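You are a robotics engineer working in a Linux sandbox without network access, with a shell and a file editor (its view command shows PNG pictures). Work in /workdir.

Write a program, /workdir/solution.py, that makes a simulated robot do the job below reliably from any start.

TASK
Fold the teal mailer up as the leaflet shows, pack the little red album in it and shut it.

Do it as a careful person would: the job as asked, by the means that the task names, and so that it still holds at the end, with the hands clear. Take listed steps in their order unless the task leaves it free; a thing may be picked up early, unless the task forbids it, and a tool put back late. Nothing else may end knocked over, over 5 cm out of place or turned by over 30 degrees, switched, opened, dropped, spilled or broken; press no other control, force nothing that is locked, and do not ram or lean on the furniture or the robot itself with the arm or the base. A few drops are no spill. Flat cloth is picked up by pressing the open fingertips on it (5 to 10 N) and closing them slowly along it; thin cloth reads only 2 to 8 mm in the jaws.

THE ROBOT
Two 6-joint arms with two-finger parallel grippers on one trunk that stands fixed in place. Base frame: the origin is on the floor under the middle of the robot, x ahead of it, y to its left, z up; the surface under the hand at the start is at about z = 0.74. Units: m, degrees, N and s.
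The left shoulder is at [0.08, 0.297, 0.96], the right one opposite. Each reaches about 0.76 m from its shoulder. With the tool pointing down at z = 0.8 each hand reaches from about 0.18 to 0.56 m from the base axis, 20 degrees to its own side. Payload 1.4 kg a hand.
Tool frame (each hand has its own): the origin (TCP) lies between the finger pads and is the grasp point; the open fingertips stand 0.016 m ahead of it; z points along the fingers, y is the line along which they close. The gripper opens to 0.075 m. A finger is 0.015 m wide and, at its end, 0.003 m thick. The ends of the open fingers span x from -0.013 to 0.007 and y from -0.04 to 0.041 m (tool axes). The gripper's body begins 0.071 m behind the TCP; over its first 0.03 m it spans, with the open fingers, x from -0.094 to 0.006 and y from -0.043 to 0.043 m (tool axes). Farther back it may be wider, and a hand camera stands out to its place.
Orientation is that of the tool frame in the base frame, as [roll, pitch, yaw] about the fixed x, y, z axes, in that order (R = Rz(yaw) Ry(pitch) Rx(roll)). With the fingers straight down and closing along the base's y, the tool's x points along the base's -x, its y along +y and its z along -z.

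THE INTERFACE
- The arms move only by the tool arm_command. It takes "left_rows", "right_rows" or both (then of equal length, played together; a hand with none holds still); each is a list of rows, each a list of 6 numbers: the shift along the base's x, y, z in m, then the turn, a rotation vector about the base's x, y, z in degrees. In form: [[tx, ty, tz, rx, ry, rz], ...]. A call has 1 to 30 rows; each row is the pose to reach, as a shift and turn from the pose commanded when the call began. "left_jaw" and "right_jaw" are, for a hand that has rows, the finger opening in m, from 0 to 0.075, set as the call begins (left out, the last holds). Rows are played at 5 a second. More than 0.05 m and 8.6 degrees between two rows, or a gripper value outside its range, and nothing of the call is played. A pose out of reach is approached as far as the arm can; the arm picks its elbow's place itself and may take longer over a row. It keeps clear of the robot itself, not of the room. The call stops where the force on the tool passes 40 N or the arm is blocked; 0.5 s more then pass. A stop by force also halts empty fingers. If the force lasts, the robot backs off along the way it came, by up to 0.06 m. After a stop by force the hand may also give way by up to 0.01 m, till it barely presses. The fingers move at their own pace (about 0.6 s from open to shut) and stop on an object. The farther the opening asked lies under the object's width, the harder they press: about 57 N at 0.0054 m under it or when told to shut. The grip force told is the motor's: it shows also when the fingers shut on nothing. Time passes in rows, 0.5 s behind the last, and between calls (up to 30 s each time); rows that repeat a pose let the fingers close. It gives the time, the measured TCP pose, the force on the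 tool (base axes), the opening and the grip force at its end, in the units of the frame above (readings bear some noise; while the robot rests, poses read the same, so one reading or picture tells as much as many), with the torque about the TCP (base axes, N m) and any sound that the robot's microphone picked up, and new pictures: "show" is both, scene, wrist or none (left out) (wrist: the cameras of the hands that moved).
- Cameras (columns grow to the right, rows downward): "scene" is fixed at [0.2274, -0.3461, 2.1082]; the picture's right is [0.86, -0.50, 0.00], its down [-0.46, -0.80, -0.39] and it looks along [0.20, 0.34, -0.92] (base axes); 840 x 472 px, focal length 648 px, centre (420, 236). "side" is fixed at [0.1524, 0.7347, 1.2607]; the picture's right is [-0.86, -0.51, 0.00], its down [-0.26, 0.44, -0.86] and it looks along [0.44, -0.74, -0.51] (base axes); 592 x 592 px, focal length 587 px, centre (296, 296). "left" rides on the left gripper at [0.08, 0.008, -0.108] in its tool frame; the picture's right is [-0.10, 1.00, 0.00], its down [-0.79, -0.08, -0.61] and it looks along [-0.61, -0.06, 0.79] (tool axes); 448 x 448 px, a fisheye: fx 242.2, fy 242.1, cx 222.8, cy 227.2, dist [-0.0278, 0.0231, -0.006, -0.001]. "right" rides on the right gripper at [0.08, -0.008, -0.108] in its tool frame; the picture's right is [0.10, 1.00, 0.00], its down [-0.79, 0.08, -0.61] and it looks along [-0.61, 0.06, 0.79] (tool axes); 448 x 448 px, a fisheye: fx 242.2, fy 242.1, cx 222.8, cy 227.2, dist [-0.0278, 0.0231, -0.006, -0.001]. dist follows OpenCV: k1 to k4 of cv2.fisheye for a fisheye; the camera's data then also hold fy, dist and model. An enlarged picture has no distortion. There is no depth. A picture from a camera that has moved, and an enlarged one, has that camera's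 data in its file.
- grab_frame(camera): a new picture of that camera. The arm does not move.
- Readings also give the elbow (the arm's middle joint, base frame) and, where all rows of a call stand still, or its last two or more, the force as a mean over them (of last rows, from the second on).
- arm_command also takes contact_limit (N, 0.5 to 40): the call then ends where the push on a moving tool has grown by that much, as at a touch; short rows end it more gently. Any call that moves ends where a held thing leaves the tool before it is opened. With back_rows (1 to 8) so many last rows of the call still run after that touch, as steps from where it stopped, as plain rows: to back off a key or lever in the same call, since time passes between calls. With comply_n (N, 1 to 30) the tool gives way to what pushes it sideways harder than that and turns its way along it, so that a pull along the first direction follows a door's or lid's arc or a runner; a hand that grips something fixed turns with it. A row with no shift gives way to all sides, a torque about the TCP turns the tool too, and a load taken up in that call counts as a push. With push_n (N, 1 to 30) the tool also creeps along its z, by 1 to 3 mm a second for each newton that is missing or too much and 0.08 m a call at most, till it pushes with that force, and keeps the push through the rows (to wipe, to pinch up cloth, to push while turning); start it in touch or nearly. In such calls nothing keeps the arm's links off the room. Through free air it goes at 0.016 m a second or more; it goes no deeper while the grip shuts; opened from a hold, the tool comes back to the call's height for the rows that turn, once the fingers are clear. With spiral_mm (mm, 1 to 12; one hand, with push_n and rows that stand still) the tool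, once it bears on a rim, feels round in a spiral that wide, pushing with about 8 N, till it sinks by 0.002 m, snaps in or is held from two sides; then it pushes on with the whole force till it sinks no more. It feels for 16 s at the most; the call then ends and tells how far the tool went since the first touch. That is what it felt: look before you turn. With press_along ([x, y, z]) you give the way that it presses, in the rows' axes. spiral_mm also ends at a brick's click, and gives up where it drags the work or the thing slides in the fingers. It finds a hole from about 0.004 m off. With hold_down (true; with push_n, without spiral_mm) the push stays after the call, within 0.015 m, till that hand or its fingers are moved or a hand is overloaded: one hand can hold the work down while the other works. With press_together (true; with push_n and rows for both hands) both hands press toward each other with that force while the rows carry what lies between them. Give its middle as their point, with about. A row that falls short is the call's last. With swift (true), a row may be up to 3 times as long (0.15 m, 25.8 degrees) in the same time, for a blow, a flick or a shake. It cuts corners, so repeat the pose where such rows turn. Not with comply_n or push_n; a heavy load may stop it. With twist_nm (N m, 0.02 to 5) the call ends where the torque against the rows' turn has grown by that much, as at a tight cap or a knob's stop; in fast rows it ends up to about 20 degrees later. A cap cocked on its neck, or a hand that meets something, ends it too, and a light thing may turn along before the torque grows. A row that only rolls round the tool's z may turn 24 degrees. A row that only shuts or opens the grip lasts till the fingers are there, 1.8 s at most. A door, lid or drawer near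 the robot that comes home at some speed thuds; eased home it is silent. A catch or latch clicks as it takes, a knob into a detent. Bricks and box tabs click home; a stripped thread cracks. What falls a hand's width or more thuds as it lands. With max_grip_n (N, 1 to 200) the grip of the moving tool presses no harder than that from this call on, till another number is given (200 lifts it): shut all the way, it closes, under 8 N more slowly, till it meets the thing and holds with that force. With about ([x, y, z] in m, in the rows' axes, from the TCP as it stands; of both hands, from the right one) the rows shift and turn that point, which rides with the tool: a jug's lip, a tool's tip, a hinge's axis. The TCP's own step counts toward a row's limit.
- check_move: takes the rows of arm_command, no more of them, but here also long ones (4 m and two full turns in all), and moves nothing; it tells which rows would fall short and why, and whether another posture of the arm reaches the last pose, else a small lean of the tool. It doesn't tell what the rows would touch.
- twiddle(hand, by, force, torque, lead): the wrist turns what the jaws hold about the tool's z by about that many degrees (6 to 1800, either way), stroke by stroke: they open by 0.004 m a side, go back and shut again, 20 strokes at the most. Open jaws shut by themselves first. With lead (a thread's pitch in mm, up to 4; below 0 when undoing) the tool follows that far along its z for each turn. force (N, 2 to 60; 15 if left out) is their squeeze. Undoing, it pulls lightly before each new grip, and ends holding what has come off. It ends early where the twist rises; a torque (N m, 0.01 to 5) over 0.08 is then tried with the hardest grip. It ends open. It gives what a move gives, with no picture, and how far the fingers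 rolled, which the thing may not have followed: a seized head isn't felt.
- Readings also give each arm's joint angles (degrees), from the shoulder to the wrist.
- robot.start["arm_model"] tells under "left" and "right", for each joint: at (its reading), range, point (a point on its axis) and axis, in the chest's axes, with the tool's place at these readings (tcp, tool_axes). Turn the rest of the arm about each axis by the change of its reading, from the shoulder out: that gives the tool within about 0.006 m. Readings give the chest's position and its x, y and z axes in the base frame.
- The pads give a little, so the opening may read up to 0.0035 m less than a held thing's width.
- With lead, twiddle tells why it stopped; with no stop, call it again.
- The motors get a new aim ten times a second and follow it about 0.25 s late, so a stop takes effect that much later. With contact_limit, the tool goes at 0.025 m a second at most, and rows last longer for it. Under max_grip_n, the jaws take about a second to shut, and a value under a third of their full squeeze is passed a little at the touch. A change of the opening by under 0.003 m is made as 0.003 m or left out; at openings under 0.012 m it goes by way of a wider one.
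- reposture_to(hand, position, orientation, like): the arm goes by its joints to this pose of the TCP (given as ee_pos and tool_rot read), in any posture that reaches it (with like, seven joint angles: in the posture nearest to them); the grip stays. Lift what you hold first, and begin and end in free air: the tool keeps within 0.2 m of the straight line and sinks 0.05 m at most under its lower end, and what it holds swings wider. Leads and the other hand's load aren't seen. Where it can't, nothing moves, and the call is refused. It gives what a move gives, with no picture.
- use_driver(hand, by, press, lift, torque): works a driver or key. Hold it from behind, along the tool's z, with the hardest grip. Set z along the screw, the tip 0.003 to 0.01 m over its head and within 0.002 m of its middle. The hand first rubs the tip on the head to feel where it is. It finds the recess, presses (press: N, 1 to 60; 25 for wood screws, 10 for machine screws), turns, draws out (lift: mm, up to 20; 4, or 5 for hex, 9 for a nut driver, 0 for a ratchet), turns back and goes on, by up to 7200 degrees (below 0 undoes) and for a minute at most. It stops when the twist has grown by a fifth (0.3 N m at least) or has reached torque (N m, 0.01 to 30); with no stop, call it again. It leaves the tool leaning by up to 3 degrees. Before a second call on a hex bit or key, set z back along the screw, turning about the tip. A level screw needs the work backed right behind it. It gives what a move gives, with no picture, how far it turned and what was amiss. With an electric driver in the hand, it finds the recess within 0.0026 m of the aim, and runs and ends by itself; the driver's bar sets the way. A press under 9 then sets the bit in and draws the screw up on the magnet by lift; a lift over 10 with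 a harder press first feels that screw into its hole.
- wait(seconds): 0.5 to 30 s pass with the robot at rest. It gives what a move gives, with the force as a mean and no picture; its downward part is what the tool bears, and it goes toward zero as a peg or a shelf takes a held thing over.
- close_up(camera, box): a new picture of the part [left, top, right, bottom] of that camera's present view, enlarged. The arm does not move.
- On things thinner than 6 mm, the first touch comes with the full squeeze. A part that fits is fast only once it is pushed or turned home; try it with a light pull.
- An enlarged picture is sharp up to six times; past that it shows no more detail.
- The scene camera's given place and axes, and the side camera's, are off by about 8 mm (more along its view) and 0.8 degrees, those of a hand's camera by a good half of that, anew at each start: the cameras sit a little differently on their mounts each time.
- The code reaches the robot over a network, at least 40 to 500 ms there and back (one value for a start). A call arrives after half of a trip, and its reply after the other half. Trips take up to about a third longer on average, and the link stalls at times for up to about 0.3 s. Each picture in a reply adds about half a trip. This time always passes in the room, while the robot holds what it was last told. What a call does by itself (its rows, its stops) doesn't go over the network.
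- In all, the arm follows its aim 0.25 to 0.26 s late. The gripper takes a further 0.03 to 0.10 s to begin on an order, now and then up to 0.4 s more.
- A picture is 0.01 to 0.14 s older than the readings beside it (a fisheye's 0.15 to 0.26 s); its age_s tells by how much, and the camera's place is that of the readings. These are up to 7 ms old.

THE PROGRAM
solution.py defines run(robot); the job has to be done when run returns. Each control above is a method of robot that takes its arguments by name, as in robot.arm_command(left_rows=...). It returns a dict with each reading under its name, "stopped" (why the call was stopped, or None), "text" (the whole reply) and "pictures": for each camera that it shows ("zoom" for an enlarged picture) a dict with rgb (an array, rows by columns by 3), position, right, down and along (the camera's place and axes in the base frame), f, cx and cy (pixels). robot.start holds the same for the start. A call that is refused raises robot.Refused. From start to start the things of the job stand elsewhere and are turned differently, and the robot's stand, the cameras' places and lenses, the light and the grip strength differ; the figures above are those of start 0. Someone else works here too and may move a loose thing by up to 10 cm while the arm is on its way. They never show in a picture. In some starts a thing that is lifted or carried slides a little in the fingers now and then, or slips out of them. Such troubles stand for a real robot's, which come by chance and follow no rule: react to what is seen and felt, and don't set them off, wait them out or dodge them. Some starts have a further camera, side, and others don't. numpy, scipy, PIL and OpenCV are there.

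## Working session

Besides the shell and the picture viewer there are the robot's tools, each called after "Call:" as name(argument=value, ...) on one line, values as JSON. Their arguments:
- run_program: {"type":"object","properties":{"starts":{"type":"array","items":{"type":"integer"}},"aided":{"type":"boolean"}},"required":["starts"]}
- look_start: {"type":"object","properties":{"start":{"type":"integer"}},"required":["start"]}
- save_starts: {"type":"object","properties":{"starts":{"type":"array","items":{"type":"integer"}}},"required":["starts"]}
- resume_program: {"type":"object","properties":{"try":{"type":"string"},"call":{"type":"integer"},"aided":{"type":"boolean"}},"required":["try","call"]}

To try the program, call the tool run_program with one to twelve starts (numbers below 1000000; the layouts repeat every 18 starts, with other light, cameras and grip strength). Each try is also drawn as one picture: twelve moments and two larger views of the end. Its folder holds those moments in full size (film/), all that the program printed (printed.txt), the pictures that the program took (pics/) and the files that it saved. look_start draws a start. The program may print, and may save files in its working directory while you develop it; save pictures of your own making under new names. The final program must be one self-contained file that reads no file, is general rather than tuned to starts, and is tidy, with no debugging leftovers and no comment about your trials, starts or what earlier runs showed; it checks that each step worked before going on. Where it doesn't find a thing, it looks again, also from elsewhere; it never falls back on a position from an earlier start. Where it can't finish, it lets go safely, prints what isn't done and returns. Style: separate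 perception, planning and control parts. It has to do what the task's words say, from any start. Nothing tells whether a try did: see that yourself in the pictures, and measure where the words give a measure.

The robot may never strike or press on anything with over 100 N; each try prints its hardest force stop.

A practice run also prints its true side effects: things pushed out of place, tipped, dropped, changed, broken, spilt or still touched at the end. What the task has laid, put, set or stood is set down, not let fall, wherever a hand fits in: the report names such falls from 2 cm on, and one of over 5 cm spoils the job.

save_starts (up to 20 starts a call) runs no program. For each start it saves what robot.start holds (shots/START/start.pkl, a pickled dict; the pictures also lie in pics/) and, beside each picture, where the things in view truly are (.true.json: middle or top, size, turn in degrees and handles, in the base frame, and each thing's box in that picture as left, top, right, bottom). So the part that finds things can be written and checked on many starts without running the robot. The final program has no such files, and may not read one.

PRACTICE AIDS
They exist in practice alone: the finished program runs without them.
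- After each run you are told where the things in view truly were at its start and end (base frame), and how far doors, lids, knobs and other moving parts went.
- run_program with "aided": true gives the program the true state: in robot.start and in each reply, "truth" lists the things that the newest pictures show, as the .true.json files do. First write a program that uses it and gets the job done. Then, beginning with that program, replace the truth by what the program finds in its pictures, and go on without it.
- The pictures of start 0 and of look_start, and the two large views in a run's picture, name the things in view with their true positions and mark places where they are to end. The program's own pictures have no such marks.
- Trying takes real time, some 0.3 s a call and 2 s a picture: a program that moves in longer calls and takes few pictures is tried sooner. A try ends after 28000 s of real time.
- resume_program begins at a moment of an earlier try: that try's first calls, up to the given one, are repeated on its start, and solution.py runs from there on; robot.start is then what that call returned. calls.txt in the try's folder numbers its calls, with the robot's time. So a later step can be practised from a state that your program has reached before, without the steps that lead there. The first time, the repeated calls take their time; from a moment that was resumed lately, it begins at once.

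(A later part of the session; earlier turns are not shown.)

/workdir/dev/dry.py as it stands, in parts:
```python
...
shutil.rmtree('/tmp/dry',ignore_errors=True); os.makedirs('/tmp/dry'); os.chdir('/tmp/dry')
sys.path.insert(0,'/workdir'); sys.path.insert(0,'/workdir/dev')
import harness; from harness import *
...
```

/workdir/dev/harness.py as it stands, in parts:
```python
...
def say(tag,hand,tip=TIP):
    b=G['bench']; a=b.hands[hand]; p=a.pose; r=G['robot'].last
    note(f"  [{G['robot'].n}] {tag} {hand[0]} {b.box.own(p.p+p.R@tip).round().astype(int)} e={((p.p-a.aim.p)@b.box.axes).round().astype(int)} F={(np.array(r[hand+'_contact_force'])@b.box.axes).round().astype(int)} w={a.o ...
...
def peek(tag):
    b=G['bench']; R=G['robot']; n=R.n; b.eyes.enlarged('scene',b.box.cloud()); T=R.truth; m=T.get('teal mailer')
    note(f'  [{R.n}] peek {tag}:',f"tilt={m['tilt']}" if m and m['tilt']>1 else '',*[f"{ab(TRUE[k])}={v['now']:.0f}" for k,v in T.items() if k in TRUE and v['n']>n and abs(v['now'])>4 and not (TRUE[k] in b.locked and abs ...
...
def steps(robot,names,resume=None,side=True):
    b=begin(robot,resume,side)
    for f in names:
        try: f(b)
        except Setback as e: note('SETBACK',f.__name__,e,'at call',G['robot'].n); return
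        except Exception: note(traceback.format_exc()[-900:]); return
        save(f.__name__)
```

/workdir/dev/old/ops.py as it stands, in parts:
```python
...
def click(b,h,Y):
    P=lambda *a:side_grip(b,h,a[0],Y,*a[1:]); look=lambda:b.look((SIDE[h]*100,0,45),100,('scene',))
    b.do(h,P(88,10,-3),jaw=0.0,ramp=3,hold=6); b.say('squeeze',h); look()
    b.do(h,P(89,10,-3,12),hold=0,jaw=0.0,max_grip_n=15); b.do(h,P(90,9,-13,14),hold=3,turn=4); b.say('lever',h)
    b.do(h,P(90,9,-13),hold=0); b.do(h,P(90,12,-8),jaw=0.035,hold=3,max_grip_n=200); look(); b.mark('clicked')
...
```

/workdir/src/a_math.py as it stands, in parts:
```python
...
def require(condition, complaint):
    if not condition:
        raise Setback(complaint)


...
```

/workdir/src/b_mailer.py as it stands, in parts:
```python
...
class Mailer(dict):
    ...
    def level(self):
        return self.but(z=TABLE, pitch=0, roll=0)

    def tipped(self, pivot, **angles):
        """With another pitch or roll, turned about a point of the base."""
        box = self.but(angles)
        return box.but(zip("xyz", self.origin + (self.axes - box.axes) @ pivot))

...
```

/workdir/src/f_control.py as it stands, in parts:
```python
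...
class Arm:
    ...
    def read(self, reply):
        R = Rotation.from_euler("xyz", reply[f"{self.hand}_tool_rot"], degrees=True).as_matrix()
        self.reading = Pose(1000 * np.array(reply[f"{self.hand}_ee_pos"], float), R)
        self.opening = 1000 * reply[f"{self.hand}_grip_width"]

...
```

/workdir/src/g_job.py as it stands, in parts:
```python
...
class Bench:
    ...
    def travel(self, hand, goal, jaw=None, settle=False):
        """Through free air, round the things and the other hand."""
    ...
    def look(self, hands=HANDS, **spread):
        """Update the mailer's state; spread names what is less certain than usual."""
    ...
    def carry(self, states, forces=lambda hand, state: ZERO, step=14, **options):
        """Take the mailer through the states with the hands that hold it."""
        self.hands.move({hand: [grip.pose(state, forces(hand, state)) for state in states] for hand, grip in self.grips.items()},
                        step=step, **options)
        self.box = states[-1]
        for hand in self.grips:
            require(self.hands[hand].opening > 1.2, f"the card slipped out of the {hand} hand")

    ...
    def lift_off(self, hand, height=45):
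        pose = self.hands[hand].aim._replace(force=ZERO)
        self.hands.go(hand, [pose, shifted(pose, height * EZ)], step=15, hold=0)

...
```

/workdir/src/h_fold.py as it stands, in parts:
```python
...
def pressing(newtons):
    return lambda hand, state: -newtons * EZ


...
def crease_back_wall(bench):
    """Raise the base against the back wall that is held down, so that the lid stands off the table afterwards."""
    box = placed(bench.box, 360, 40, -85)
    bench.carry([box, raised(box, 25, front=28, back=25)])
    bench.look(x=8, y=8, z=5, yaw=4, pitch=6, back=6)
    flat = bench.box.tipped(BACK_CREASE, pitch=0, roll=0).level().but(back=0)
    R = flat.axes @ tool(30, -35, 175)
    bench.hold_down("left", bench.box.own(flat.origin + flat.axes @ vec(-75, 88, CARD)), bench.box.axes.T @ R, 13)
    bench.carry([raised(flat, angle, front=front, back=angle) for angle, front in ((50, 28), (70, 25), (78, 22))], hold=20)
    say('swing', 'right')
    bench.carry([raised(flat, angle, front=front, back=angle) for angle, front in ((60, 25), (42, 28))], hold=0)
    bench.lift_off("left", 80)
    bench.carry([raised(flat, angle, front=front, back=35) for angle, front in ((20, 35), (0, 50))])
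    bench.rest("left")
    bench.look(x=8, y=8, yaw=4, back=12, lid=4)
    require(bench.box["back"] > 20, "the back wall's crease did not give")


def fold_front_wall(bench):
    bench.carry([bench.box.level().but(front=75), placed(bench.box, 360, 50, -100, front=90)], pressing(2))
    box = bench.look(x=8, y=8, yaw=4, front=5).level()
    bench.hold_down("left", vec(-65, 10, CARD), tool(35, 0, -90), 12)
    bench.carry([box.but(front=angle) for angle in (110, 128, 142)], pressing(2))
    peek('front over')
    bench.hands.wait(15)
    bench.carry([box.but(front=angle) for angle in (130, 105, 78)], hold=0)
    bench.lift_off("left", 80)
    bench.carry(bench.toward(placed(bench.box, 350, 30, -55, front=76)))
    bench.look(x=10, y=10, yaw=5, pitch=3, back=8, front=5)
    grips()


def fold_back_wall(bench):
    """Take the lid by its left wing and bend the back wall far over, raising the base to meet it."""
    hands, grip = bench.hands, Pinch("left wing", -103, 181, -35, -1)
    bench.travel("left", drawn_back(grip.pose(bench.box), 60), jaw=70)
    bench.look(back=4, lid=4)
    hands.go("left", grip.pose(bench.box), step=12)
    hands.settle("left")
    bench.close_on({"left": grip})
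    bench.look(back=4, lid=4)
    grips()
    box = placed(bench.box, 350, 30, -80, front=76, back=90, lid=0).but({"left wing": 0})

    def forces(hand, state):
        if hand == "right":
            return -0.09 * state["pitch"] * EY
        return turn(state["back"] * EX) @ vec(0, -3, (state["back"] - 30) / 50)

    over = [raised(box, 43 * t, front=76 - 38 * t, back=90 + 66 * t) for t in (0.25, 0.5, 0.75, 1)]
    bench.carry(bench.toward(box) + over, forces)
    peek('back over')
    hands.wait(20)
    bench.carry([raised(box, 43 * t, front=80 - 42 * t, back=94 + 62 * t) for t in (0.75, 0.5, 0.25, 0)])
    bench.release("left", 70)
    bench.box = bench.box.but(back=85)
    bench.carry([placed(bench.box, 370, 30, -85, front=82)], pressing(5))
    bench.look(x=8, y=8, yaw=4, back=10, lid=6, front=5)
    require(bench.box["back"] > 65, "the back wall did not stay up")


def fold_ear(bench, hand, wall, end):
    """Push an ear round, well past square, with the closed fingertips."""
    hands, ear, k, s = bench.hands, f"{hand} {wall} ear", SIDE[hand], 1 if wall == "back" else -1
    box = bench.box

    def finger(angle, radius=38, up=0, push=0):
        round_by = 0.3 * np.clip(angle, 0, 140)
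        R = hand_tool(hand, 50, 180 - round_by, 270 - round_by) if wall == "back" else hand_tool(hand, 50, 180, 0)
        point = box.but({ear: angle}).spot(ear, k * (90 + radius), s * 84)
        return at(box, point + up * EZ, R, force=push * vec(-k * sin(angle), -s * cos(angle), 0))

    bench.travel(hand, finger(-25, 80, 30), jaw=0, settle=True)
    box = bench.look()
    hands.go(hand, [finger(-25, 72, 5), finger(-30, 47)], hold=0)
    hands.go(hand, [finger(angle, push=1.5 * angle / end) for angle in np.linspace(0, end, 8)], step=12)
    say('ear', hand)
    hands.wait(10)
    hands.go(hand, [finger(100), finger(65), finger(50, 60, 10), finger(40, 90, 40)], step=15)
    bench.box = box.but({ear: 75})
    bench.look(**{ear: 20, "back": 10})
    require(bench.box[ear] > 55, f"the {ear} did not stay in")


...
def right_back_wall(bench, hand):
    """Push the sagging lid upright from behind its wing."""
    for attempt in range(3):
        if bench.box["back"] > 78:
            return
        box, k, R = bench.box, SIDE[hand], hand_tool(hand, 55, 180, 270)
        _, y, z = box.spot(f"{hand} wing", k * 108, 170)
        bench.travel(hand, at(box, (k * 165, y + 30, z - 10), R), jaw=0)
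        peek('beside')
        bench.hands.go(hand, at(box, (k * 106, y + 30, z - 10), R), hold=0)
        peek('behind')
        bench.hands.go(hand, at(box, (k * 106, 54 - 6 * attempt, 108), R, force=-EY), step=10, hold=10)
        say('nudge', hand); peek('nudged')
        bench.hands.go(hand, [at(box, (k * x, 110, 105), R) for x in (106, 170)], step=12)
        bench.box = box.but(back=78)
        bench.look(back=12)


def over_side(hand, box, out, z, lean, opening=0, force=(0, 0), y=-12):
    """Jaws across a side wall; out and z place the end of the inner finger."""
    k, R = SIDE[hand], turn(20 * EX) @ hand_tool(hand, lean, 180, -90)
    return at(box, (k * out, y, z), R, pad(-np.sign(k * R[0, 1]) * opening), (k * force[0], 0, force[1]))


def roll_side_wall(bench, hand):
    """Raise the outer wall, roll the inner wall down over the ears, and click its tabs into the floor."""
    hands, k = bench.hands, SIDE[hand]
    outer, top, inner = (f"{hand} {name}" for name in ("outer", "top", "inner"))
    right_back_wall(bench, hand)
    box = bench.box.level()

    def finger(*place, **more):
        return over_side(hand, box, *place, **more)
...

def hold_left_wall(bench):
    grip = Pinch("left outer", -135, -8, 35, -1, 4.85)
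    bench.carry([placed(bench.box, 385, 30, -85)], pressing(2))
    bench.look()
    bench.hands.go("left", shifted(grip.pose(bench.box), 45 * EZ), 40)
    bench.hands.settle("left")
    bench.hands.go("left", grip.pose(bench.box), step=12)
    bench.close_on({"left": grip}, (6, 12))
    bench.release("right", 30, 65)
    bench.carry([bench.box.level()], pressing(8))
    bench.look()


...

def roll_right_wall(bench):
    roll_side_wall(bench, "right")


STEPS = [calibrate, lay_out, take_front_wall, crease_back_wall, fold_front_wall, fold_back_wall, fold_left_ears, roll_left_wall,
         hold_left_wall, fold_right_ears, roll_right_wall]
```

```bash
cd /workdir; python - <<'E'
p='/workdir/src/h_fold.py'; s=open(p).read()
a=s.index("def roll_side_wall(bench, hand):"); b=s.index("def hold_left_wall")
s=s[:a]+'''def side_creases(hand):
    return [f"{hand} {name}" for name in ("outer", "top", "inner", "front ear", "back ear")]


def raise_side_wall(bench, hand):
    """Tip the mailer so that the side flap leaves the table, get the fingers under it, and stand it up."""
    hands, k = bench.hands, SIDE[hand]
    outer, top, inner, *ears = side_creases(hand)
    box = bench.box.level()

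    def raising(*angles):
        return [over_side(hand, box, 93 + 85 * cos(a), 1.5 + 85 * sin(a), 50) for a in angles]

    bench.travel(hand, over_side(hand, box, 232, 45, 50), jaw=0)
    bench.carry([box.tipped(vec(-k * 93, 0, 0), roll=-k * 9)])
    hands.go(hand, [over_side(hand, box, 230, 10, 50), over_side(hand, box, 172, 14, 50)] + raising(20), step=12, hold=0)
    bench.carry([box.but(front=88)], pressing(4), hold=0)
    hands.go(hand, raising(35), step=12)
    bench.box = bench.box.but({outer: 23, top: box[top] + 12, inner: 6})
    box = bench.look(**{outer: 10, top: 10}).level()
    require(box[outer] > 12, "the finger did not get under the side flap")
    hands.go(hand, raising(55, 75, 88), step=12)
    bench.box = box.but({outer: 76, **dict.fromkeys(ears, 88)})
    bench.look(**{outer: 8, top: 8})


def roll_inner_wall(bench, hand):
    """Roll the inner wall down over the ears, squeeze it against them and draw it down until its tabs click."""
    hands, box = bench.hands, bench.box.level()

    def finger(*place, **more):
        return over_side(hand, box, *place, **more)

    hands.go(hand, finger(92, 82, 45, 30), 30, rows=2)
    hands.go(hand, finger(90, 84, 45, 52), 52, rows=2)
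    hands.go(hand, [finger(64, 79, 42, 52, (-1, -1)), finger(52, 56, 25, 52, (-1, -2))], step=8)
    peek('over')
    hands.go(hand, finger(55, 38, 15, 45, (0, -2)), 45, step=8)
    peek('mid')
    hands.go(hand, [finger(55, 20, 0, 42, (0, -1)), finger(55, 15, -3, 42)], 42, step=8, hold=3)
    say('down', hand); peek('down')
    hands.heard = ""
    hands.go(hand, finger(88, 17, -3), 0, rows=3, hold=6)
    say('squeeze', hand); peek('squeeze')
    for grip, push in ((15, 14), (22, 20), (30, 27)):
        if "click" not in hands.heard:
            hands.go(hand, finger(90, 16, -13, force=(0, -push)), 0, swing=4, hold=4, max_grip_n=grip)
            say('lever', hand); peek('lever')
    hands.go(hand, finger(90, 16, -13), hold=0)
    hands.go(hand, finger(90, 18, -8), 35, hold=3, max_grip_n=200)
    hands.go(hand, finger(90, 72, 0), hold=0)
    require("click" in hands.heard, f"the {hand} wall's tabs did not click home")
    bench.box = box.but(dict.fromkeys(side_creases(hand), 90), front=89, back=88)
    bench.locked.update(side_creases(hand))
    box = bench.look().level()
    hands.go(hand, finger(90, 68, 0), 0, hold=3)
    hands.go(hand, [finger(90, 57, 0), finger(90, 57, 0, force=(0, -13))], step=8)
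    bench.lift_off(hand, 20)
    bench.look()


def raise_left_wall(bench):
    right_back_wall(bench, "left")
    raise_side_wall(bench, "left")


def roll_left_wall(bench):
    roll_inner_wall(bench, "left")


'''+s[b:]
s=s.replace('''def roll_right_wall(bench):
    roll_side_wall(bench, "right")''','''def raise_right_wall(bench):
    raise_side_wall(bench, "right")


def roll_right_wall(bench):
    roll_inner_wall(bench, "right")''')
s=s.replace("fold_left_ears, roll_left_wall,\n         hold_left_wall, fold_right_ears, roll_right_wall]","fold_left_ears, raise_left_wall,\n         roll_left_wall, hold_left_wall, fold_right_ears, raise_right_wall, roll_right_wall]")
s=s.replace('return -0.09 * state["pitch"] * EY','return -state["pitch"] * vec(0, 0.05, 0.1)')
s=s.replace("        peek('beside')\n","").replace("        peek('behind')\n","").replace("say('nudge', hand); peek('nudged')","peek('nudged')").replace("    say('ear', hand)\n","").replace("    say('swing', 'right')\n","").replace("    peek('front over')\n","")
import re
s=re.sub(r"    say\('(stand|ramp|scoop|pinch)'.*\n","",s); s=re.sub(r"    note\('   air'.*\n","",s)
open(p,'w').write(s)
E
cat > solution.py <<'E'
import sys; sys.path.insert(0,'/workdir/dev')
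from harness import *
def run(robot): steps(robot,STEPS[STEPS.index(roll_left_wall):],resume=('084_start3',266))
E
```

```text
(no output)
```

Call:
resume_program(try="084_start3", call=266, aided=true)

```text
start 3: the program ran to its end; ended at 488 s after 19 calls; force stops 0; side effects: swap box front is still touched; picture: runs/085_start3/film.png
truly, at the start (base frame, m): teal mailer middle [0.402, 0.168, 0.741], turned -118.0 degrees; little red album middle [0.428, -0.156, 0.751], turned 89.0 degrees; teal mailer inside top [0.405, 0.166, 0.743], turned -118.0 degrees; teal mailer front wall middle [0.327, 0.208, 0.741], turned to 0.0 degrees (shut 90.0, open 0.0); teal mailer right inner wall middle [0.316, 0.01, 0.741], turned to 0.0 degrees (shut 90.0, open 0.0); teal mailer left front ear middle [0.383, 0.31, 0.741], turned to -0.0 degrees (shut 90.0, open 0.0); teal mailer right wall top middle [0.33, 0.036, 0.741], turned to 0.0 degrees (shut 90.0, open 0.0); teal mailer left outer wall middle [0.459, 0.273, 0.741], turned to -0.0 degrees (shut 90.0, open 0.0); teal mailer right outer wall middle [0.344, 0.062, 0.741], turned to -0.0 degrees (shut 90.0, open 0.0); teal mailer left wall top middle [0.473, 0.3, 0.741], turned to 0.0 degrees (shut 90.0, open 0.0); teal mailer right front ear middle [0.272, 0.106, 0.741], turned to -0.0 degrees (shut 90.0, open 0.0); teal mailer back wall middle [0.477, 0.127, 0.741], turned to -0.0 degrees (shut 90.0, open 0.0); teal mailer left inner wall middle [0.487, 0.325, 0.741], turned to 0.0 degrees (shut 90.0, open 0.0); teal mailer right back ear middle [0.42, 0.026, 0.741], turned to 0.0 degrees (shut 90.0, open 0.0); teal mailer left back ear middle [0.531, 0.23, 0.741], turned to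 0.0 degrees (shut 90.0, open 0.0); teal mailer right lid wing middle [0.504, -0.003, 0.741], turned to 0.0 degrees (shut 90.0, open 0.0)
truly, at the end (base frame, m): teal mailer middle [0.379, 0.039, 0.741], turned -86.0 degrees; little red album middle [0.617, -0.168, 0.751], turned 82.0 degrees; teal mailer inside top [0.383, 0.039, 0.743], turned -86.0 degrees; teal mailer left inner wall middle [0.372, 0.141, 0.801], turned to 65.1 degrees (shut 90.0, open 0.0); teal mailer front wall middle [0.319, 0.034, 0.768], turned to 87.5 degrees (shut 90.0, open 0.0); teal mailer left wall top middle [0.371, 0.164, 0.787], turned to 37.6 degrees (shut 90.0, open 0.0); teal mailer left front ear middle [0.339, 0.127, 0.768], turned to 87.9 degrees (shut 90.0, open 0.0); teal mailer right front ear middle [0.327, -0.081, 0.767], turned to -1.0 degrees (shut 90.0, open 0.0); teal mailer left outer wall middle [0.372, 0.148, 0.763], turned to 52.1 degrees (shut 90.0, open 0.0); teal mailer left back ear middle [0.411, 0.132, 0.771], turned to 87.8 degrees (shut 90.0, open 0.0); teal mailer right outer wall middle [0.388, -0.081, 0.742], turned to 0.9 degrees (shut 90.0, open 0.0); teal mailer left lid wing middle [0.449, 0.145, 0.852], turned to 1.4 degrees (shut 90.0, open 0.0); teal mailer right wall top middle [0.39, -0.111, 0.742], turned to 1.2 degrees (shut 90.0, open 0.0); teal mailer lid middle [0.457, 0.044, 0.85], turned to 0.8 degrees (shut 90.0, open 0.0); teal mailer back wall middle [0.443, 0.043, 0.768], turned to 79.9 degrees (shut 90.0, open 0.0); teal mailer right back ear middle [0.451, -0.073, 0.766], turned to -0.9 degrees (shut 90.0, open 0.0)
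truly, parts that move: teal mailer front wall turns from 90 (shut) to 0 (open) degrees: 0 at the start, 0 to 141.1 on the way, 87.5 at the end; teal mailer right inner wall turns from 90 (shut) to 0 (open) degrees: 0 at the start, 0 to 0.7 on the way, 0.6 at the end; teal mailer left front ear turns from 90 (shut) to 0 (open) degrees: -0 at the start, -13.5 to 147.6 on the way, 87.9 at the end; teal mailer right wall top turns from 90 (shut) to 0 (open) degrees: 0 at the start, 0 to 5 on the way, 1.2 at the end; teal mailer left outer wall turns from 90 (shut) to 0 (open) degrees: -0 at the start, -0.1 to 90.5 on the way, 52.1 at the end; teal mailer right outer wall turns from 90 (shut) to 0 (open) degrees: -0 at the start, -0.7 to 2.3 on the way, 0.9 at the end; teal mailer left wall top turns from 90 (shut) to 0 (open) degrees: 0 at the start, 0 to 70.5 on the way, 37.6 at the end; teal mailer right front ear turns from 90 (shut) to 0 (open) degrees: -0 at the start, -13.5 to -0 on the way, -1 at the end
```

```bash
cd /workdir; dev/n.py
```

```text
## start3
[270] peek over: li=15 lt=70 f=88 lo=90 lfe=90 lbe=97 b=80
[272] peek mid: li=44 lt=70 f=88 lo=90 lfe=91 lbe=96 b=81
[273] down l [-74 -6 21] e=[2 6 4] F=[-1 -2 2] w=41.9
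[274] peek down: li=71 lt=69 f=88 lo=90 lfe=90 lbe=94 b=82
[275] squeeze l [-88 -7 20] e=[0 5 3] F=[-2 0 1] w=8.6
[276] peek squeeze: li=112 lt=68 f=88 lo=90 lfe=90 lbe=90 b=83
[277] lever l [-92 -8 18] e=[-2 4 2] F=[-3 0 16] w=15.1
[278] peek lever: li=111 lt=69 f=88 lo=90 lfe=90 lbe=90 b=83
[279] lever l [-92 -9 18] e=[-2 4 1] F=[-4 0 22] w=15.3
[280] peek lever: li=111 lt=69 f=88 lo=90 lfe=90 lbe=90 b=83
[281] lever l [-94 -11 14] e=[-4 1 -2] F=[-5 -1 28] w=15.1
[282] peek lever: li=111 lt=69 f=88 lo=90 lfe=90 lbe=90 b=83
SETBACK roll_left_wall the left wall's tabs did not click home at call 285
```

```bash
cd /workdir; cat > solution.py <<'E'
import sys; sys.path.insert(0,'/workdir/dev')
from harness import *
def run(robot): steps(robot,STEPS[STEPS.index(fold_back_wall):],resume=('084_start3',185))
E
sed -i "s/    peek('back over')/    say('over','left'); say('over','right'); peek('back over')/" src/h_fold.py
```

```text
(no output)
```

Call:
resume_program(try="084_start3", call=185, aided=true)

```text
start 3: the program ran to its end; ended at 598 s after 188 calls; force stops 0; side effects: swap box left side is still touched; swap box left inner is still touched; picture: runs/086_start3/film.png
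truly, at the start (base frame, m): teal mailer middle [0.402, 0.168, 0.741], turned -118.0 degrees; little red album middle [0.428, -0.156, 0.751], turned 89.0 degrees; teal mailer inside top [0.405, 0.166, 0.743], turned -118.0 degrees; teal mailer front wall middle [0.327, 0.208, 0.741], turned to 0.0 degrees (shut 90.0, open 0.0); teal mailer right inner wall middle [0.316, 0.01, 0.741], turned to 0.0 degrees (shut 90.0, open 0.0); teal mailer left front ear middle [0.383, 0.31, 0.741], turned to -0.0 degrees (shut 90.0, open 0.0); teal mailer right wall top middle [0.33, 0.036, 0.741], turned to 0.0 degrees (shut 90.0, open 0.0); teal mailer left outer wall middle [0.459, 0.273, 0.741], turned to -0.0 degrees (shut 90.0, open 0.0); teal mailer right outer wall middle [0.344, 0.062, 0.741], turned to -0.0 degrees (shut 90.0, open 0.0); teal mailer left wall top middle [0.473, 0.3, 0.741], turned to 0.0 degrees (shut 90.0, open 0.0); teal mailer right front ear middle [0.272, 0.106, 0.741], turned to -0.0 degrees (shut 90.0, open 0.0); teal mailer back wall middle [0.477, 0.127, 0.741], turned to -0.0 degrees (shut 90.0, open 0.0); teal mailer left inner wall middle [0.487, 0.325, 0.741], turned to 0.0 degrees (shut 90.0, open 0.0); teal mailer right back ear middle [0.42, 0.026, 0.741], turned to 0.0 degrees (shut 90.0, open 0.0); teal mailer left back ear middle [0.531, 0.23, 0.741], turned to 0.0 degrees (shut 90.0, open 0.0); teal mailer right lid wing middle [0.504, -0.003, 0.741], turned to 0.0 degrees (shut 90.0, open 0.0)
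truly, at the end (base frame, m): teal mailer middle [0.374, 0.043, 0.741], turned -84.0 degrees; little red album middle [0.617, -0.168, 0.751], turned 82.0 degrees; teal mailer inside top [0.378, 0.044, 0.743], turned -84.0 degrees; teal mailer left wall top middle [0.365, 0.132, 0.795], turned to 80.3 degrees (shut 90.0, open 0.0); teal mailer left inner wall middle [0.365, 0.129, 0.769], turned to 100.1 degrees (shut 90.0, open 0.0); teal mailer left outer wall middle [0.365, 0.136, 0.768], turned to 90.5 degrees (shut 90.0, open 0.0); teal mailer left front ear middle [0.332, 0.129, 0.767], turned to 90.0 degrees (shut 90.0, open 0.0); teal mailer right wall top middle [0.383, -0.047, 0.795], turned to 87.5 degrees (shut 90.0, open 0.0); teal mailer left back ear middle [0.399, 0.136, 0.767], turned to 90.0 degrees (shut 90.0, open 0.0); teal mailer right front ear middle [0.35, -0.05, 0.767], turned to 89.5 degrees (shut 90.0, open 0.0); teal mailer right inner wall middle [0.383, -0.043, 0.769], turned to 91.7 degrees (shut 90.0, open 0.0); teal mailer right outer wall middle [0.384, -0.05, 0.768], turned to 89.5 degrees (shut 90.0, open 0.0); teal mailer right lid wing middle [0.444, -0.051, 0.853], turned to 0.9 degrees (shut 90.0, open 0.0); teal mailer right back ear middle [0.417, -0.043, 0.767], turned to 89.5 degrees (shut 90.0, open 0.0); teal mailer left lid wing middle [0.424, 0.15, 0.853], turned to 1.2 degrees (shut 90.0, open 0.0); teal mailer front wall middle [0.315, 0.037, 0.768], turned to 88.8 degrees (shut 90.0, open 0.0)
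truly, parts that move: teal mailer front wall turns from 90 (shut) to 0 (open) degrees: 0 at the start, 0 to 141.1 on the way, 88.8 at the end; teal mailer right inner wall turns from 90 (shut) to 0 (open) degrees: 0 at the start, 0 to 107.3 on the way, 91.7 at the end; teal mailer left front ear turns from 90 (shut) to 0 (open) degrees: -0 at the start, -13.5 to 143.4 on the way, 90 at the end; teal mailer right wall top turns from 90 (shut) to 0 (open) degrees: 0 at the start, 0 to 99.5 on the way, 87.5 at the end; teal mailer left outer wall turns from 90 (shut) to 0 (open) degrees: -0 at the start, -1.2 to 90.5 on the way, 90.5 at the end; teal mailer right outer wall turns from 90 (shut) to 0 (open) degrees: -0 at the start, -0.9 to 90.5 on the way, 89.5 at the end; teal mailer left wall top turns from 90 (shut) to 0 (open) degrees: 0 at the start, 0 to 95.7 on the way, 80.3 at the end; teal mailer right front ear turns from 90 (shut) to 0 (open) degrees: -0 at the start, -13.5 to 135.2 on the way, 89.5 at the end
```

```bash
cd /workdir; dev/n.py
```

```text
## start3
grips r:49,-78,123 l:-104,180,-35
[197] over l [-95 -42 54] e=[-5 3 6] F=[0 3 4] w=2.0
[197] over r [38 -62 4] e=[-1 3 -2] F=[0 -3 -6] w=2.2
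[198] peek back over: tilt=37 f=44 l=14 b=138 lt=17
[207] [364 32] -84 n754 | dxy=[2 1] f=83 b=81 lt=17(+4)
=== fold_back_wall 207
[237] [367 31] -86 n823 | dxy=[2 0] f=84 b=67 lbe=90 lt=17(+3) lfe=85
=== fold_left_ears 237
[241] peek nudged: tilt=5 f=89 b=92 lbe=90 lt=17 lfe=85
[260] [373 30] -87 n687 | dxy=[2 1] f=88 b=82 lbe=90 lo=75 lt=28 lfe=88 li=6
=== raise_left_wall 260
[264] peek over: f=88 b=82 lbe=91 lo=90 lt=64 lfe=90 li=26
[266] peek mid: f=88 b=84 lbe=90 lo=90 lt=86 lfe=90 li=29
[267] down l [-74 -6 23] e=[2 6 6] F=[-2 -1 3] w=42.1
[268] peek down: f=88 b=85 lbe=90 lo=90 lt=96 lfe=90 li=40
[269] squeeze l [-88 -7 24] e=[0 5 6] F=[-1 0 0] w=8.6
[270] peek squeeze: f=88 b=85 lbe=90 lo=90 lt=69 lfe=90 li=111
! 271 ['heard: click, click']
[271] lever l [-92 -8 22] e=[-2 4 5] F=[-4 0 17] w=14.4
[272] peek lever: f=88 b=85 lbe=90 lo=90 lt=80 lfe=90 li=100
[279] [373 30] -88 n567 | dxy=[3 1] f=88 b=88 lt=80(+10) li=99(-9)
[286] [373 31] -87 n555 | dxy=[2 1] f=88 b=88 lt=80(+10) li=99(-9)
=== roll_left_wall 286
[291] [372 33] -86 n559 | dxy=[3 1] f=90 b=88 lt=80(+10) li=99(-9)
[301] [373 33] -85 n645 | dxy=[3 0] f=90 b=88 lt=80(+10) li=100(-10)
=== hold_left_wall 301
[324] [370 34] -85 n662 | dxy=[3 -1] f=90 b=88 lt=80(+10) li=100(-10)
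[332] [369 34] -86 n843 | dxy=[2 -1] f=90 rfe=80 rbe=86 lt=80(+10) li=100(-10)
=== fold_right_ears 332
[346] [371 33] -85 n732 | f=88 rfe=89 ro=84 rt=6 ri=5 rbe=89 lt=80(+10) li=100(-10)
=== raise_right_wall 346
[350] peek over: f=88 rfe=90 ro=90 rt=77 ri=10 rbe=90 lt=80 li=100
[352] peek mid: f=88 rfe=90 ro=90 rt=99 ri=13 rbe=90 lt=80 li=100
[353] down r [72 -6 20] e=[-4 6 6] F=[2 -1 3] w=42.3
[354] peek down: f=89 rfe=90 ro=90 b=88 rt=100 ri=35 rbe=90 lt=80 li=100
[355] squeeze r [85 -7 22] e=[-3 5 6] F=[-2 2 0] w=8.6
[356] peek squeeze: f=88 rfe=90 ro=90 rt=73 ri=107 rbe=90 lt=80 li=100
! 357 ['heard: click, click']
[357] lever r [88 -9 17] e=[-2 3 3] F=[4 1 16] w=13.9
[358] peek lever: f=88 rfe=90 ro=90 rt=80 ri=100 rbe=90 lt=80 li=100
! 359 ['right hand out of reach, approached as far as the arm can: row 2 (row 2: the arm would meet the other arm; short by 0.008 m and 1.0 degrees)']
[366] [372 38] -85 n590 | dxy=[3 1] f=88 rt=80(+10) ri=99(-9) lt=80(+10) li=100(-10)
[373] [372 37] -85 n641 | dxy=[3 0] f=89 lt=80(+10) li=100(-10)
=== roll_right_wall 373
```

```bash
cd /workdir; sed -n 242,286p dev/old/ops.py | cut -c1-260; for r in $(seq 49 69); do d=$(ls -d runs/0${r}_*); echo "$r: $(tail -n +3 $d/solution.py | tr '\n' ' ' | sed 's/  */ /g' | cut -c1-150) => $(grep -h 'bw=\|tf=' $d/notes.txt | tail -1 | grep -o 'l=[-0-9]*\|tf=[-0-9]*\|[lr]lw=[-0-9]*' | tr '\n' ' ')"; done
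```

```text
def twist1(b,l=4):
    ws=((20,0),(40,1),(60,2),(80,3),(94,l)); look=lambda:b.look((0,20,110),150)
    b.go(**carry(b,(0.43,0.02),-90,lambda t:{h:wing_pinch(b,h,*ws[round(t*5)-1]) for h in HANDS},5),turn=7,hold=15)
    b.go(**{h:[wing_pinch(b,h,w,l,F=(0,0,-2)) for w in (75,55)] for h in HANDS},turn=8,hold=0)
    b.go(**{h:wing_pinch(b,h,55,l) for h in HANDS},jaw={h:0.036 for h in HANDS},hold=3)
    b.go(**{h:wing_pinch(b,h,55,l,back=60) for h in HANDS},step=0.015); look(); b.mailer(); b.mark('twisted')
def fold_tuck(b,l=4):
    h='right'; look=lambda:b.look((0,40,110),150)
    if not DRY(b): l=ang(b,'lid')
    b.shape.update(l=l,llw=53,rlw=53); G=lambda z,F=0:side_grip(b,'left',90,-25,z,-2,F,back=35)
    b.go(right=jway(b,h,tuck_pinch(b,0,l,back=45),(30,0,30)),left=jway(b,'left',G(75),(-20,-30,0)),jaw=dict(right=0.04,left=0.04),turn=8,hold=0)
    b.go(right=tuck_pinch(b,0,l),left=G(30),step=0.012); b.go(jaw=dict(left=0,right=0),hold=4); b.do('left',G(30,6)); b.say('tuck',h); b.say('wall','left')
    b.do(h,[tuck_pinch(b,t,a) for t,a in ((20,0),(40,-4),(60,-10),(80,-20),(100,-31),(115,-42))],turn=7,hold=15); b.say('tuck',h); look()
    b.do(h,[tuck_pinch(b,t,a) for t,a in ((95,-25),(75,-8),(65,5))],turn=7,hold=0); b.go(jaw=dict(right=0.04),hold=3); b.do(h,tuck_pinch(b,65,5,back=50),step=0.015); look()
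    b.do('left',G(30),jaw=0.04,hold=3); b.do('left',G(75),step=0.015); look(); b.mailer(); b.mark('tuck folded')
def paddle(b,h,l,X,U=27,V=80,F=0,down=0,up=0):
    k=SIDE[h]; o,v,n=lid_axes(l); return b.P(*(o+V*v+U*n+[k*X,0,up]),mtool(h,58,180,270),F=(-k*F,0,-down))
def paddles(b,l=0,end=62):
    look=lambda:b.look((0,30,100),150); both=lambda f:{h:f(h) for h in HANDS}
    b.shape.update(l=l,llw=53,rlw=53,tf=56)
    b.go(**both(lambda h:jway(b,h,paddle(b,h,l,135,24,up=10),(SIDE[h]*40,-15,20))+[paddle(b,h,l,125,24)]),jaw=both(lambda h:0),turn=8); b.settle(*HANDS); look()
    b.go(**both(lambda h:[paddle(b,h,l,100,24),paddle(b,h,l,88,27,F=2),paddle(b,h,l,78,28,F=3.3)]),step=0.008); [b.say('squeezed',h) for h in HANDS]; look(); b.mark('paddles')
    b.go(**both(lambda h:[paddle(b,h,a,78,28,F=3.3,down=2) for a in (8,16,24,32)]),step=0.008); look()
    b.go(**both(lambda h:[paddle(b,h,a,80,28,F=3,down=1.5) for a in np.linspace(32,end,4)[1:]]),step=0.008,hold=12); [b.say('swung',h) for h in HANDS]; look()
    b.go(**both(lambda h:[paddle(b,h,end-8,82,28,F=2),paddle(b,h,end-15,92,28),paddle(b,h,end-15,130,28,up=15)]),step=0.01); look(); b.mailer(); b.mark('wings in')
def tuck_at(b,l,t,s=34,F=0,up=0,X=0,R=None):
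    o,v,n=lid_axes(l); d=v*cs(t)[0]+n*cs(t)[1]; m=-v*cs(t)[1]+n*cs(t)[0]
    return b.P(*(o+114.4*v+s*d-(3.5+up)*m+[X,0,0]),tool(61,102,5) if R is None else R,F=F*m)
CLOSED=dict(llw=88,rlw=88,fw=90,bw=90,lfe=90,rfe=90,lbe=90,rbe=90,low=90,row=90,lwt=90,rwt=90,liw=90,riw=90)
def spine(b,up=0,F=(0,0)):
    R=tool(23,85,180); return b.P(-8,60+up*0.6,55+up,R,np.array([-0.008,np.sign(R[1,1])*-0.007,-0.002]),(0,-F[0],-F[1]))
def tuck_roll(b,l0):
    h='right'; look=lambda:(b.say('tip',h),b.look((0,-20,60),130)); T=lambda *a,**k:tuck_at(b,*a,**k)
    b.shape.update(CLOSED,l=l0)
    b.do(h,jway(b,h,T(l0,0,up=45,X=110),(30,0,10)),jaw=0.0,turn=8,hold=0)
    b.do('left',jway(b,"left",spine(b,40),(-40,30,40))+[spine(b,15)],jaw=0.0,turn=8); b.do(h,T(l0,0,38,up=25)); b.settle(*HANDS)
    b.do('left',[spine(b),spine(b,0,(0,6))],step=0.01); b.say('stop','left'); look(); b.mailer()
    def run(*ws):
        b.go(right=[T(*w) for w in ws],left=[spine(b,0,(w[3]*cs(w[0]+w[1]-180)[0],6)) for w in ws],step=0.008); look()
    run((l0,0,38,0),(88,0,38,2),(87,15,38,6),(87,30,38,8))
    run((86,45,38,8),(85,60,38,8))
    run((80,80,38,9))
    run((72,88,38,9),(64,96,38,9))
    run((60,113,38,9)); b.mark('tuck over')
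    run((68,113,36,9),(75,110,36,9)); b.say('stop','left'); b.mark('tuck in')
49: def run(robot): b=Bot(robot,('048_start14',213)); b.mailer() b.shape=dict(bw=88,fw=88,lbe=90,lfe=90,low=90,lwt=90,liw=90,rfe=90,rbe=90,row=90,rwt=90,r => l=2 
50: def run(robot): b=Bot(robot,('048_start14',213)); b.mailer() b.shape=dict(bw=88,fw=88,lbe=90,lfe=90,low=90,lwt=90,liw=90,rfe=90,rbe=90,row=90,rwt=90,r => 
51: def run(robot): b=Bot(robot,('050_start14',230)); b.mailer() b.shape=dict(bw=90,fw=89,lbe=90,lfe=90,low=90,lwt=90,liw=90,rfe=90,rbe=90,row=90,rwt=90,r => llw=54 l=2 rlw=47 
52: def run(robot): b=Bot(robot,('050_start14',230)); b.mailer() b.shape=dict(bw=90,fw=89,lbe=90,lfe=90,low=90,lwt=90,liw=90,rfe=90,rbe=90,row=90,rwt=90,r => llw=28 l=12 rlw=48 
53: def run(robot): b=Bot(robot,('050_start14',230)); b.mailer() b.shape=dict(bw=90,fw=89,lbe=90,lfe=90,low=90,lwt=90,liw=90,rfe=90,rbe=90,row=90,rwt=90,r => llw=55 l=16 rlw=51 
54: def run(robot): b=Bot(robot,('053_start14',244)) b.shape=dict(bw=90,fw=89,lbe=90,lfe=90,low=90,lwt=90,liw=90,rfe=90,rbe=90,row=90,rwt=90,riw=90,llw=90 => llw=89 l=85 rlw=89 
55: def run(robot): b=Bot(robot,('053_start14',244)) b.shape=dict(bw=90,fw=89,lbe=90,lfe=90,low=90,lwt=90,liw=90,rfe=90,rbe=90,row=90,rwt=90,riw=90,llw=90 => llw=89 l=86 rlw=89 
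56: def run(robot): b=Bot(robot,('053_start14',238)) b.shape=dict(bw=90,fw=89,lbe=90,lfe=90,low=90,lwt=90,liw=90,rfe=90,rbe=90,row=90,rwt=90,riw=90) h='le => l=2 rlw=-5 
57: def run(robot): b=Bot(robot,('053_start14',238)) b.shape=dict(bw=90,fw=89,lbe=90,lfe=90,low=90,lwt=90,liw=90,rfe=90,rbe=90,row=90,rwt=90,riw=90) h='le => llw=8 l=35 rlw=84 
58: def run(robot): b=Bot(robot,('053_start14',238)) b.shape=dict(bw=90,fw=89,lbe=90,lfe=90,low=90,lwt=90,liw=90,rfe=90,rbe=90,row=90,rwt=90,riw=90) b.mem => llw=103 l=54 rlw=88 tf=-6 
59: def run(robot): b=Bot(robot,('053_start14',238)) b.shape=dict(bw=90,fw=89,lbe=90,lfe=90,low=90,lwt=90,liw=90,rfe=90,rbe=90,row=90,rwt=90,riw=90) b.mem => llw=52 rlw=46 tf=34 
60: def run(robot): b=Bot(robot,('053_start14',238)) b.shape=dict(bw=90,fw=89,lbe=90,lfe=90,low=90,lwt=90,liw=90,rfe=90,rbe=90,row=90,rwt=90,riw=90) b.mem => llw=55 l=19 rlw=35 tf=56 
61: def run(robot): b=Bot(robot,('060_start14',260)) for h in HANDS: b.resync(h) paddles(b)  => llw=55 l=2 rlw=48 tf=56 
62: def run(robot): b=Bot(robot,('055_start14',272)); look=lambda:b.look((0,0,70),150) b.resync('left'); b.call('wait',seconds=10) p,R=b.des['right']; b.d => 
63: def run(robot): b=Bot(robot,('062_start14',280)) tuck_roll(b,71)  => llw=88 l=79 rlw=88 tf=2 
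64: def run(robot): b=Bot(robot,('062_start14',280)) tuck_roll(b,71)  => llw=88 l=74 rlw=88 tf=26 
65: def run(robot): b=Bot(robot,('053_start14',244)) lid_down(b); tuck_paddle(b)  => llw=58 l=16 
66: def run(robot): b=Bot(robot,('053_start14',244)) lid_down(b); tuck_paddle(b)  => llw=76 l=26 rlw=77 
67: def run(robot): b=Bot(robot,('053_start14',244)) lid_down(b); tuck_paddle(b)  => llw=80 l=30 rlw=81 tf=4 
68: def run(robot): b=Bot(robot,('053_start14',244)) lid_down(b); tuck_paddle(b)  => llw=87 l=47 rlw=87 tf=2 
69: def run(robot): b=Bot(robot,('068_start14',267)) tuck_paddle(b)  => llw=88 l=70 rlw=88 
```

```bash
cd /workdir; f(){ sed -E 's/ (bw|fw|[lr][fb]e|[lr]iw|[lr]ow|[lr]wt|[lr]lw)=(8[5-9]|9[0-4])//g; s/  */ /g; s/\.([] ])/\1/g; s/\[ /[/g' $1 | cut -c1-110 | tr '\n' ';' | sed 's/; / /g; s/ w=[0-9.]*//g'; echo; }; for r in 068 069 070 071 072 079; do echo "# $r $(tail -n +3 runs/${r}_*/solution.py | tr '\n' ' ' | sed 's/  */ /g' | cut -c16-130)"; f runs/${r}_*/notes.txt | cut -c1-1500; done
```

```text
# 068  b=Bot(robot,('053_start14',244)) lid_down(b); tuck_paddle(b) 
[247] resync r [85 -56.9 109.9] e=[1 1 1] F=[0 -0 1]  llw=99 l=33 rlw=84 [0 6 8] -3 5 travel right cost 0.8;[253] tuck r [42.3 -21.3 154.8] e=[-0 -0 -3] F=[2 -2 2]  llw=78 l=29 rlw=79 [-0 -17 2] -1 0;[258] resync l [-85.1 -45.3 129.9] e=[-1 0 1] F=[1 -0 1]  travel left cost 0.6 l=78 tf=-10 [-3 -18 1] 1 0 l=47 tf=2 [-6 -9 1] -2 0;=== lid down at call 267 travel right cost 0.3 travel left cost 1.1;
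# 069  b=Bot(robot,('068_start14',267)) tuck_paddle(b) 
 travel right cost 0.3 travel left cost 0.7 settle ('l', array([0.2, -2.7, -0.8]), array([-0.1, 0.1, -0.1, 0.7, -0.2, 0.2]), array([-1, 1, -1, -1, 1, -1] settle ('l', array([0.8, -0.3, -0.6]), array([-0.1, 0.3, -0.4, 0.3, -0.1, 0.2]), array([-1, 1, -1, -1, 1, -1] settled ('l', array([0.9, -0.3, -0.6]), array([-0.1, 0.2, -0.2, 0.1, -0 , 0.1])) ('r', array([0.7, -1.9, -0.6;[273] stop l [-1.5 65.2 38.7] e=[-1 0 -3] F=[0 4 -1] ;[273] tip r [-5 -101.5 166.5] e=[1 -2 -1] F=[-2 4 1]  l=47 tf=2 [-1 -9 1] 1 0;[276] tip r [-4.8 -104.4 127.3] e=[1 -6 3] F=[-1 -1 3]  l=58 tf=2 [0 -3 1] 1 0;[279] tip r [-2.1 -109.5 109.3] e=[4 -9 2] F=[-2 -3 2]  l=65 tf=3 [1 -1 1] 3 0;[282] tip r [5.8 -106.2 86.1] e=[12 -11 -3] F=[-1 -5 3]  l=72 tf=4 [4 6 1] 7 0;[285] tip r [11.4 -98.8 65.2] e=[18 -15 -8] F=[1 -7 2]  l=78 tf=4 [4 13 1] 10 0;[288] tip r [8.8 -87.9 46.5] e=[17 -23 -12] F=[-0 -8 1]  l=83 tf=4 [0 22 2] 10 1;=== tuck folded at call 290;[291] tip r [-7.8 -98.3 91.4] e=[-0 -4 -0] F=[0 -1 -1]  l=70 [-4 11 1] 4 0;=== tuck free at call 293;
# 070  b=Bot(robot,('069_start14',275)); h='right' look=lambda:(b.say('tip',h),b.look((0,-20,80),130,('side',))); E=lambd
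[276] tip r [-4.9 -98.1 138 ] e=[1 -3 4] F=[-2 -3 5]  l=54 tf=2 [-0 -6 1] 2 0;[278] tip r [-5.1 -97.9 134.5] e=[1 -1 6] F=[-1 -6 6]  l=55 tf=2 [-0 -6 1] 2 0;[280] tip r [-5.2 -97.8 131.8] e=[1 2 8] F=[-1 -9 9]  l=56 tf=2 [-0 -6 1] 2 0;[282] tip r [-5.2 -96.8 130.8] e=[1 5 9] F=[-1 -13 11]  l=56 tf=2 [-0 -6 1] 2 0;[284] tip r [-5.4 -95.7 130.1] e=[1 7 11] F=[1 -18 13]  l=56 tf=2 [-1 -5 1] 2 0;[286] tip r [2.2 -100.8 111.5] e=[8 -2 9] F=[1 -13 9]  l=63 tf=4 [2 -1 1] 6 0 ! 288 ['stopped in row 6 (right hand): the arm was blocked (hand on something outside) the commanded pose is;[288] tip r [20.5 -106 65.2] e=[0 0 0] F=[-0 -1 1] stopped in row 6 (right hand): l=79 tf=5 [5 7 1] 13 0;[290] tip r [15.2 -92.3 35.1] e=[23 -24 -18] F=[1 -13 2]  l=87 tf=6 [3 19 5] 11 3;=== tuck folded at call 291;
# 071  b=Bot(robot,('069_start14',275)); tuck_fold(b,47); tuck_enter(b) 
[276] tip r [-0.1 -125.7 43.5] e=[5 0 -3] F=[1 -4 4]  l=88 tf=9 [0 -3 2] 4 0;[278] tip r [0.2 -113.1 20 ] e=[6 4 0] F=[-0 -7 4]  l=87 tf=40 [1 -5 1] 5 0;=== bent at call 279;[280] tip r [2.3 -107 57.2] e=[8 8 -8] F=[1 -7 -2]  l=79 tf=33 [3 -7 1] 7 0;[282] tip r [2.6 -102.6 71.5] e=[9 3 -10] F=[0 -9 -1]  l=72 tf=40 [3 -7 1] 7 0;[284] tip r [3.2 -77.6 63.9] e=[10 11 -1] F=[-0 -7 3]  l=63 tf=89 [5 -10 1] 10 0;[286] tip r [2.5 -73.3 49.7] e=[11 -8 1] F=[4 -14 7]  l=70 tf=91 [4 -10 2] 9 1;=== tuck folded at call 287;[288] tip r [-8.3 -93.5 80.6] e=[-0 3 3] F=[1 -0 -2]  l=69 tf=53 [4 -10 1] 9 0 l=69 tf=50 [4 -10 1] 9 0;=== tuck free at call 292 travel right cost 0.8;[294] tip r [3.1 -60.3 80.5] e=[3 -1 -6] F=[1 -6 -0]  l=62 tf=99 [0 -11 1] 5 0;[296] tip r [2.8 -11.1 103.8] e=[3 37 23] F=[2 -4 0]  llw=58 l=24 rlw=50 tf=169 [40 -68 27] 35 26;[298] tip r [-2.2 -4.4 99.8] e=[-3 46 49] F=[1 -6 6]  llw=58 l=27 rlw=50 tf=172 [39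 -67 31] 35 30;=== tuck in at call 299;
# 072  b=Bot(robot,('071_start14',292)); tuck_enter(b); press_lid(b) 
 travel right cost 0.8 settle ('r', array([3 , -7.1, -4.9]), array([0.2, -0 , 0.3, 1.6, 0.9, 0.2]), array([-1, 1, 1, -1, 1, -1])) settle ('r', array([-2.8, 0.5, 0.5]), array([0.2, 0 , 0.3, -1.1, 0 , 0.1]), array([-1, 1, -1, -1, -1, -1])) settled ('r', array([-2 , 2.9, 2.7]), array([-0.2, 0 , -0.5, -0.1, 0.1, -0 ]));
# 079  b=Bot(robot,('078_start14',320)); tuck_home(b) 
[321] tip r [8.8 -42.7 65.2] e=[1 9 4] F=[1 -7 6] ;[321] stop l [-2.3 64.4 42.9] e=[-2 -1 -4] F=[1 4 -2]  l=67 tf=131 [-3 -4 1] 4 0;[323] tip r [8.4 -39.5 71.2] e=[0 17 15] F=[1 -7 10] ;[323] stop l [-2.7 68.2 43 ] e=[-3 3 -4] F=[2 4 -3]  l=67 tf=131 [-3 -4 5] 4 3;[325] tip r [8.7 -40.6 73.3] e=[0 26 20] F=[1 -6 13] ;[325] stop l [-3 70 43.2] e=[-3 4 -4] F=[1 1 -2]  l=67 tf=130 [-4 -4 5] 4 4;=== tuck in at call 326 ! 327 ['stopped in row 9 (right hand): the held thing left the tool the commanded pose is now the measured o l=53 tf=77 [-2 -17 1] 4 0 l=53 tf=76 [-2 -17 1] 4 0;=== tuck released at call 332;
```

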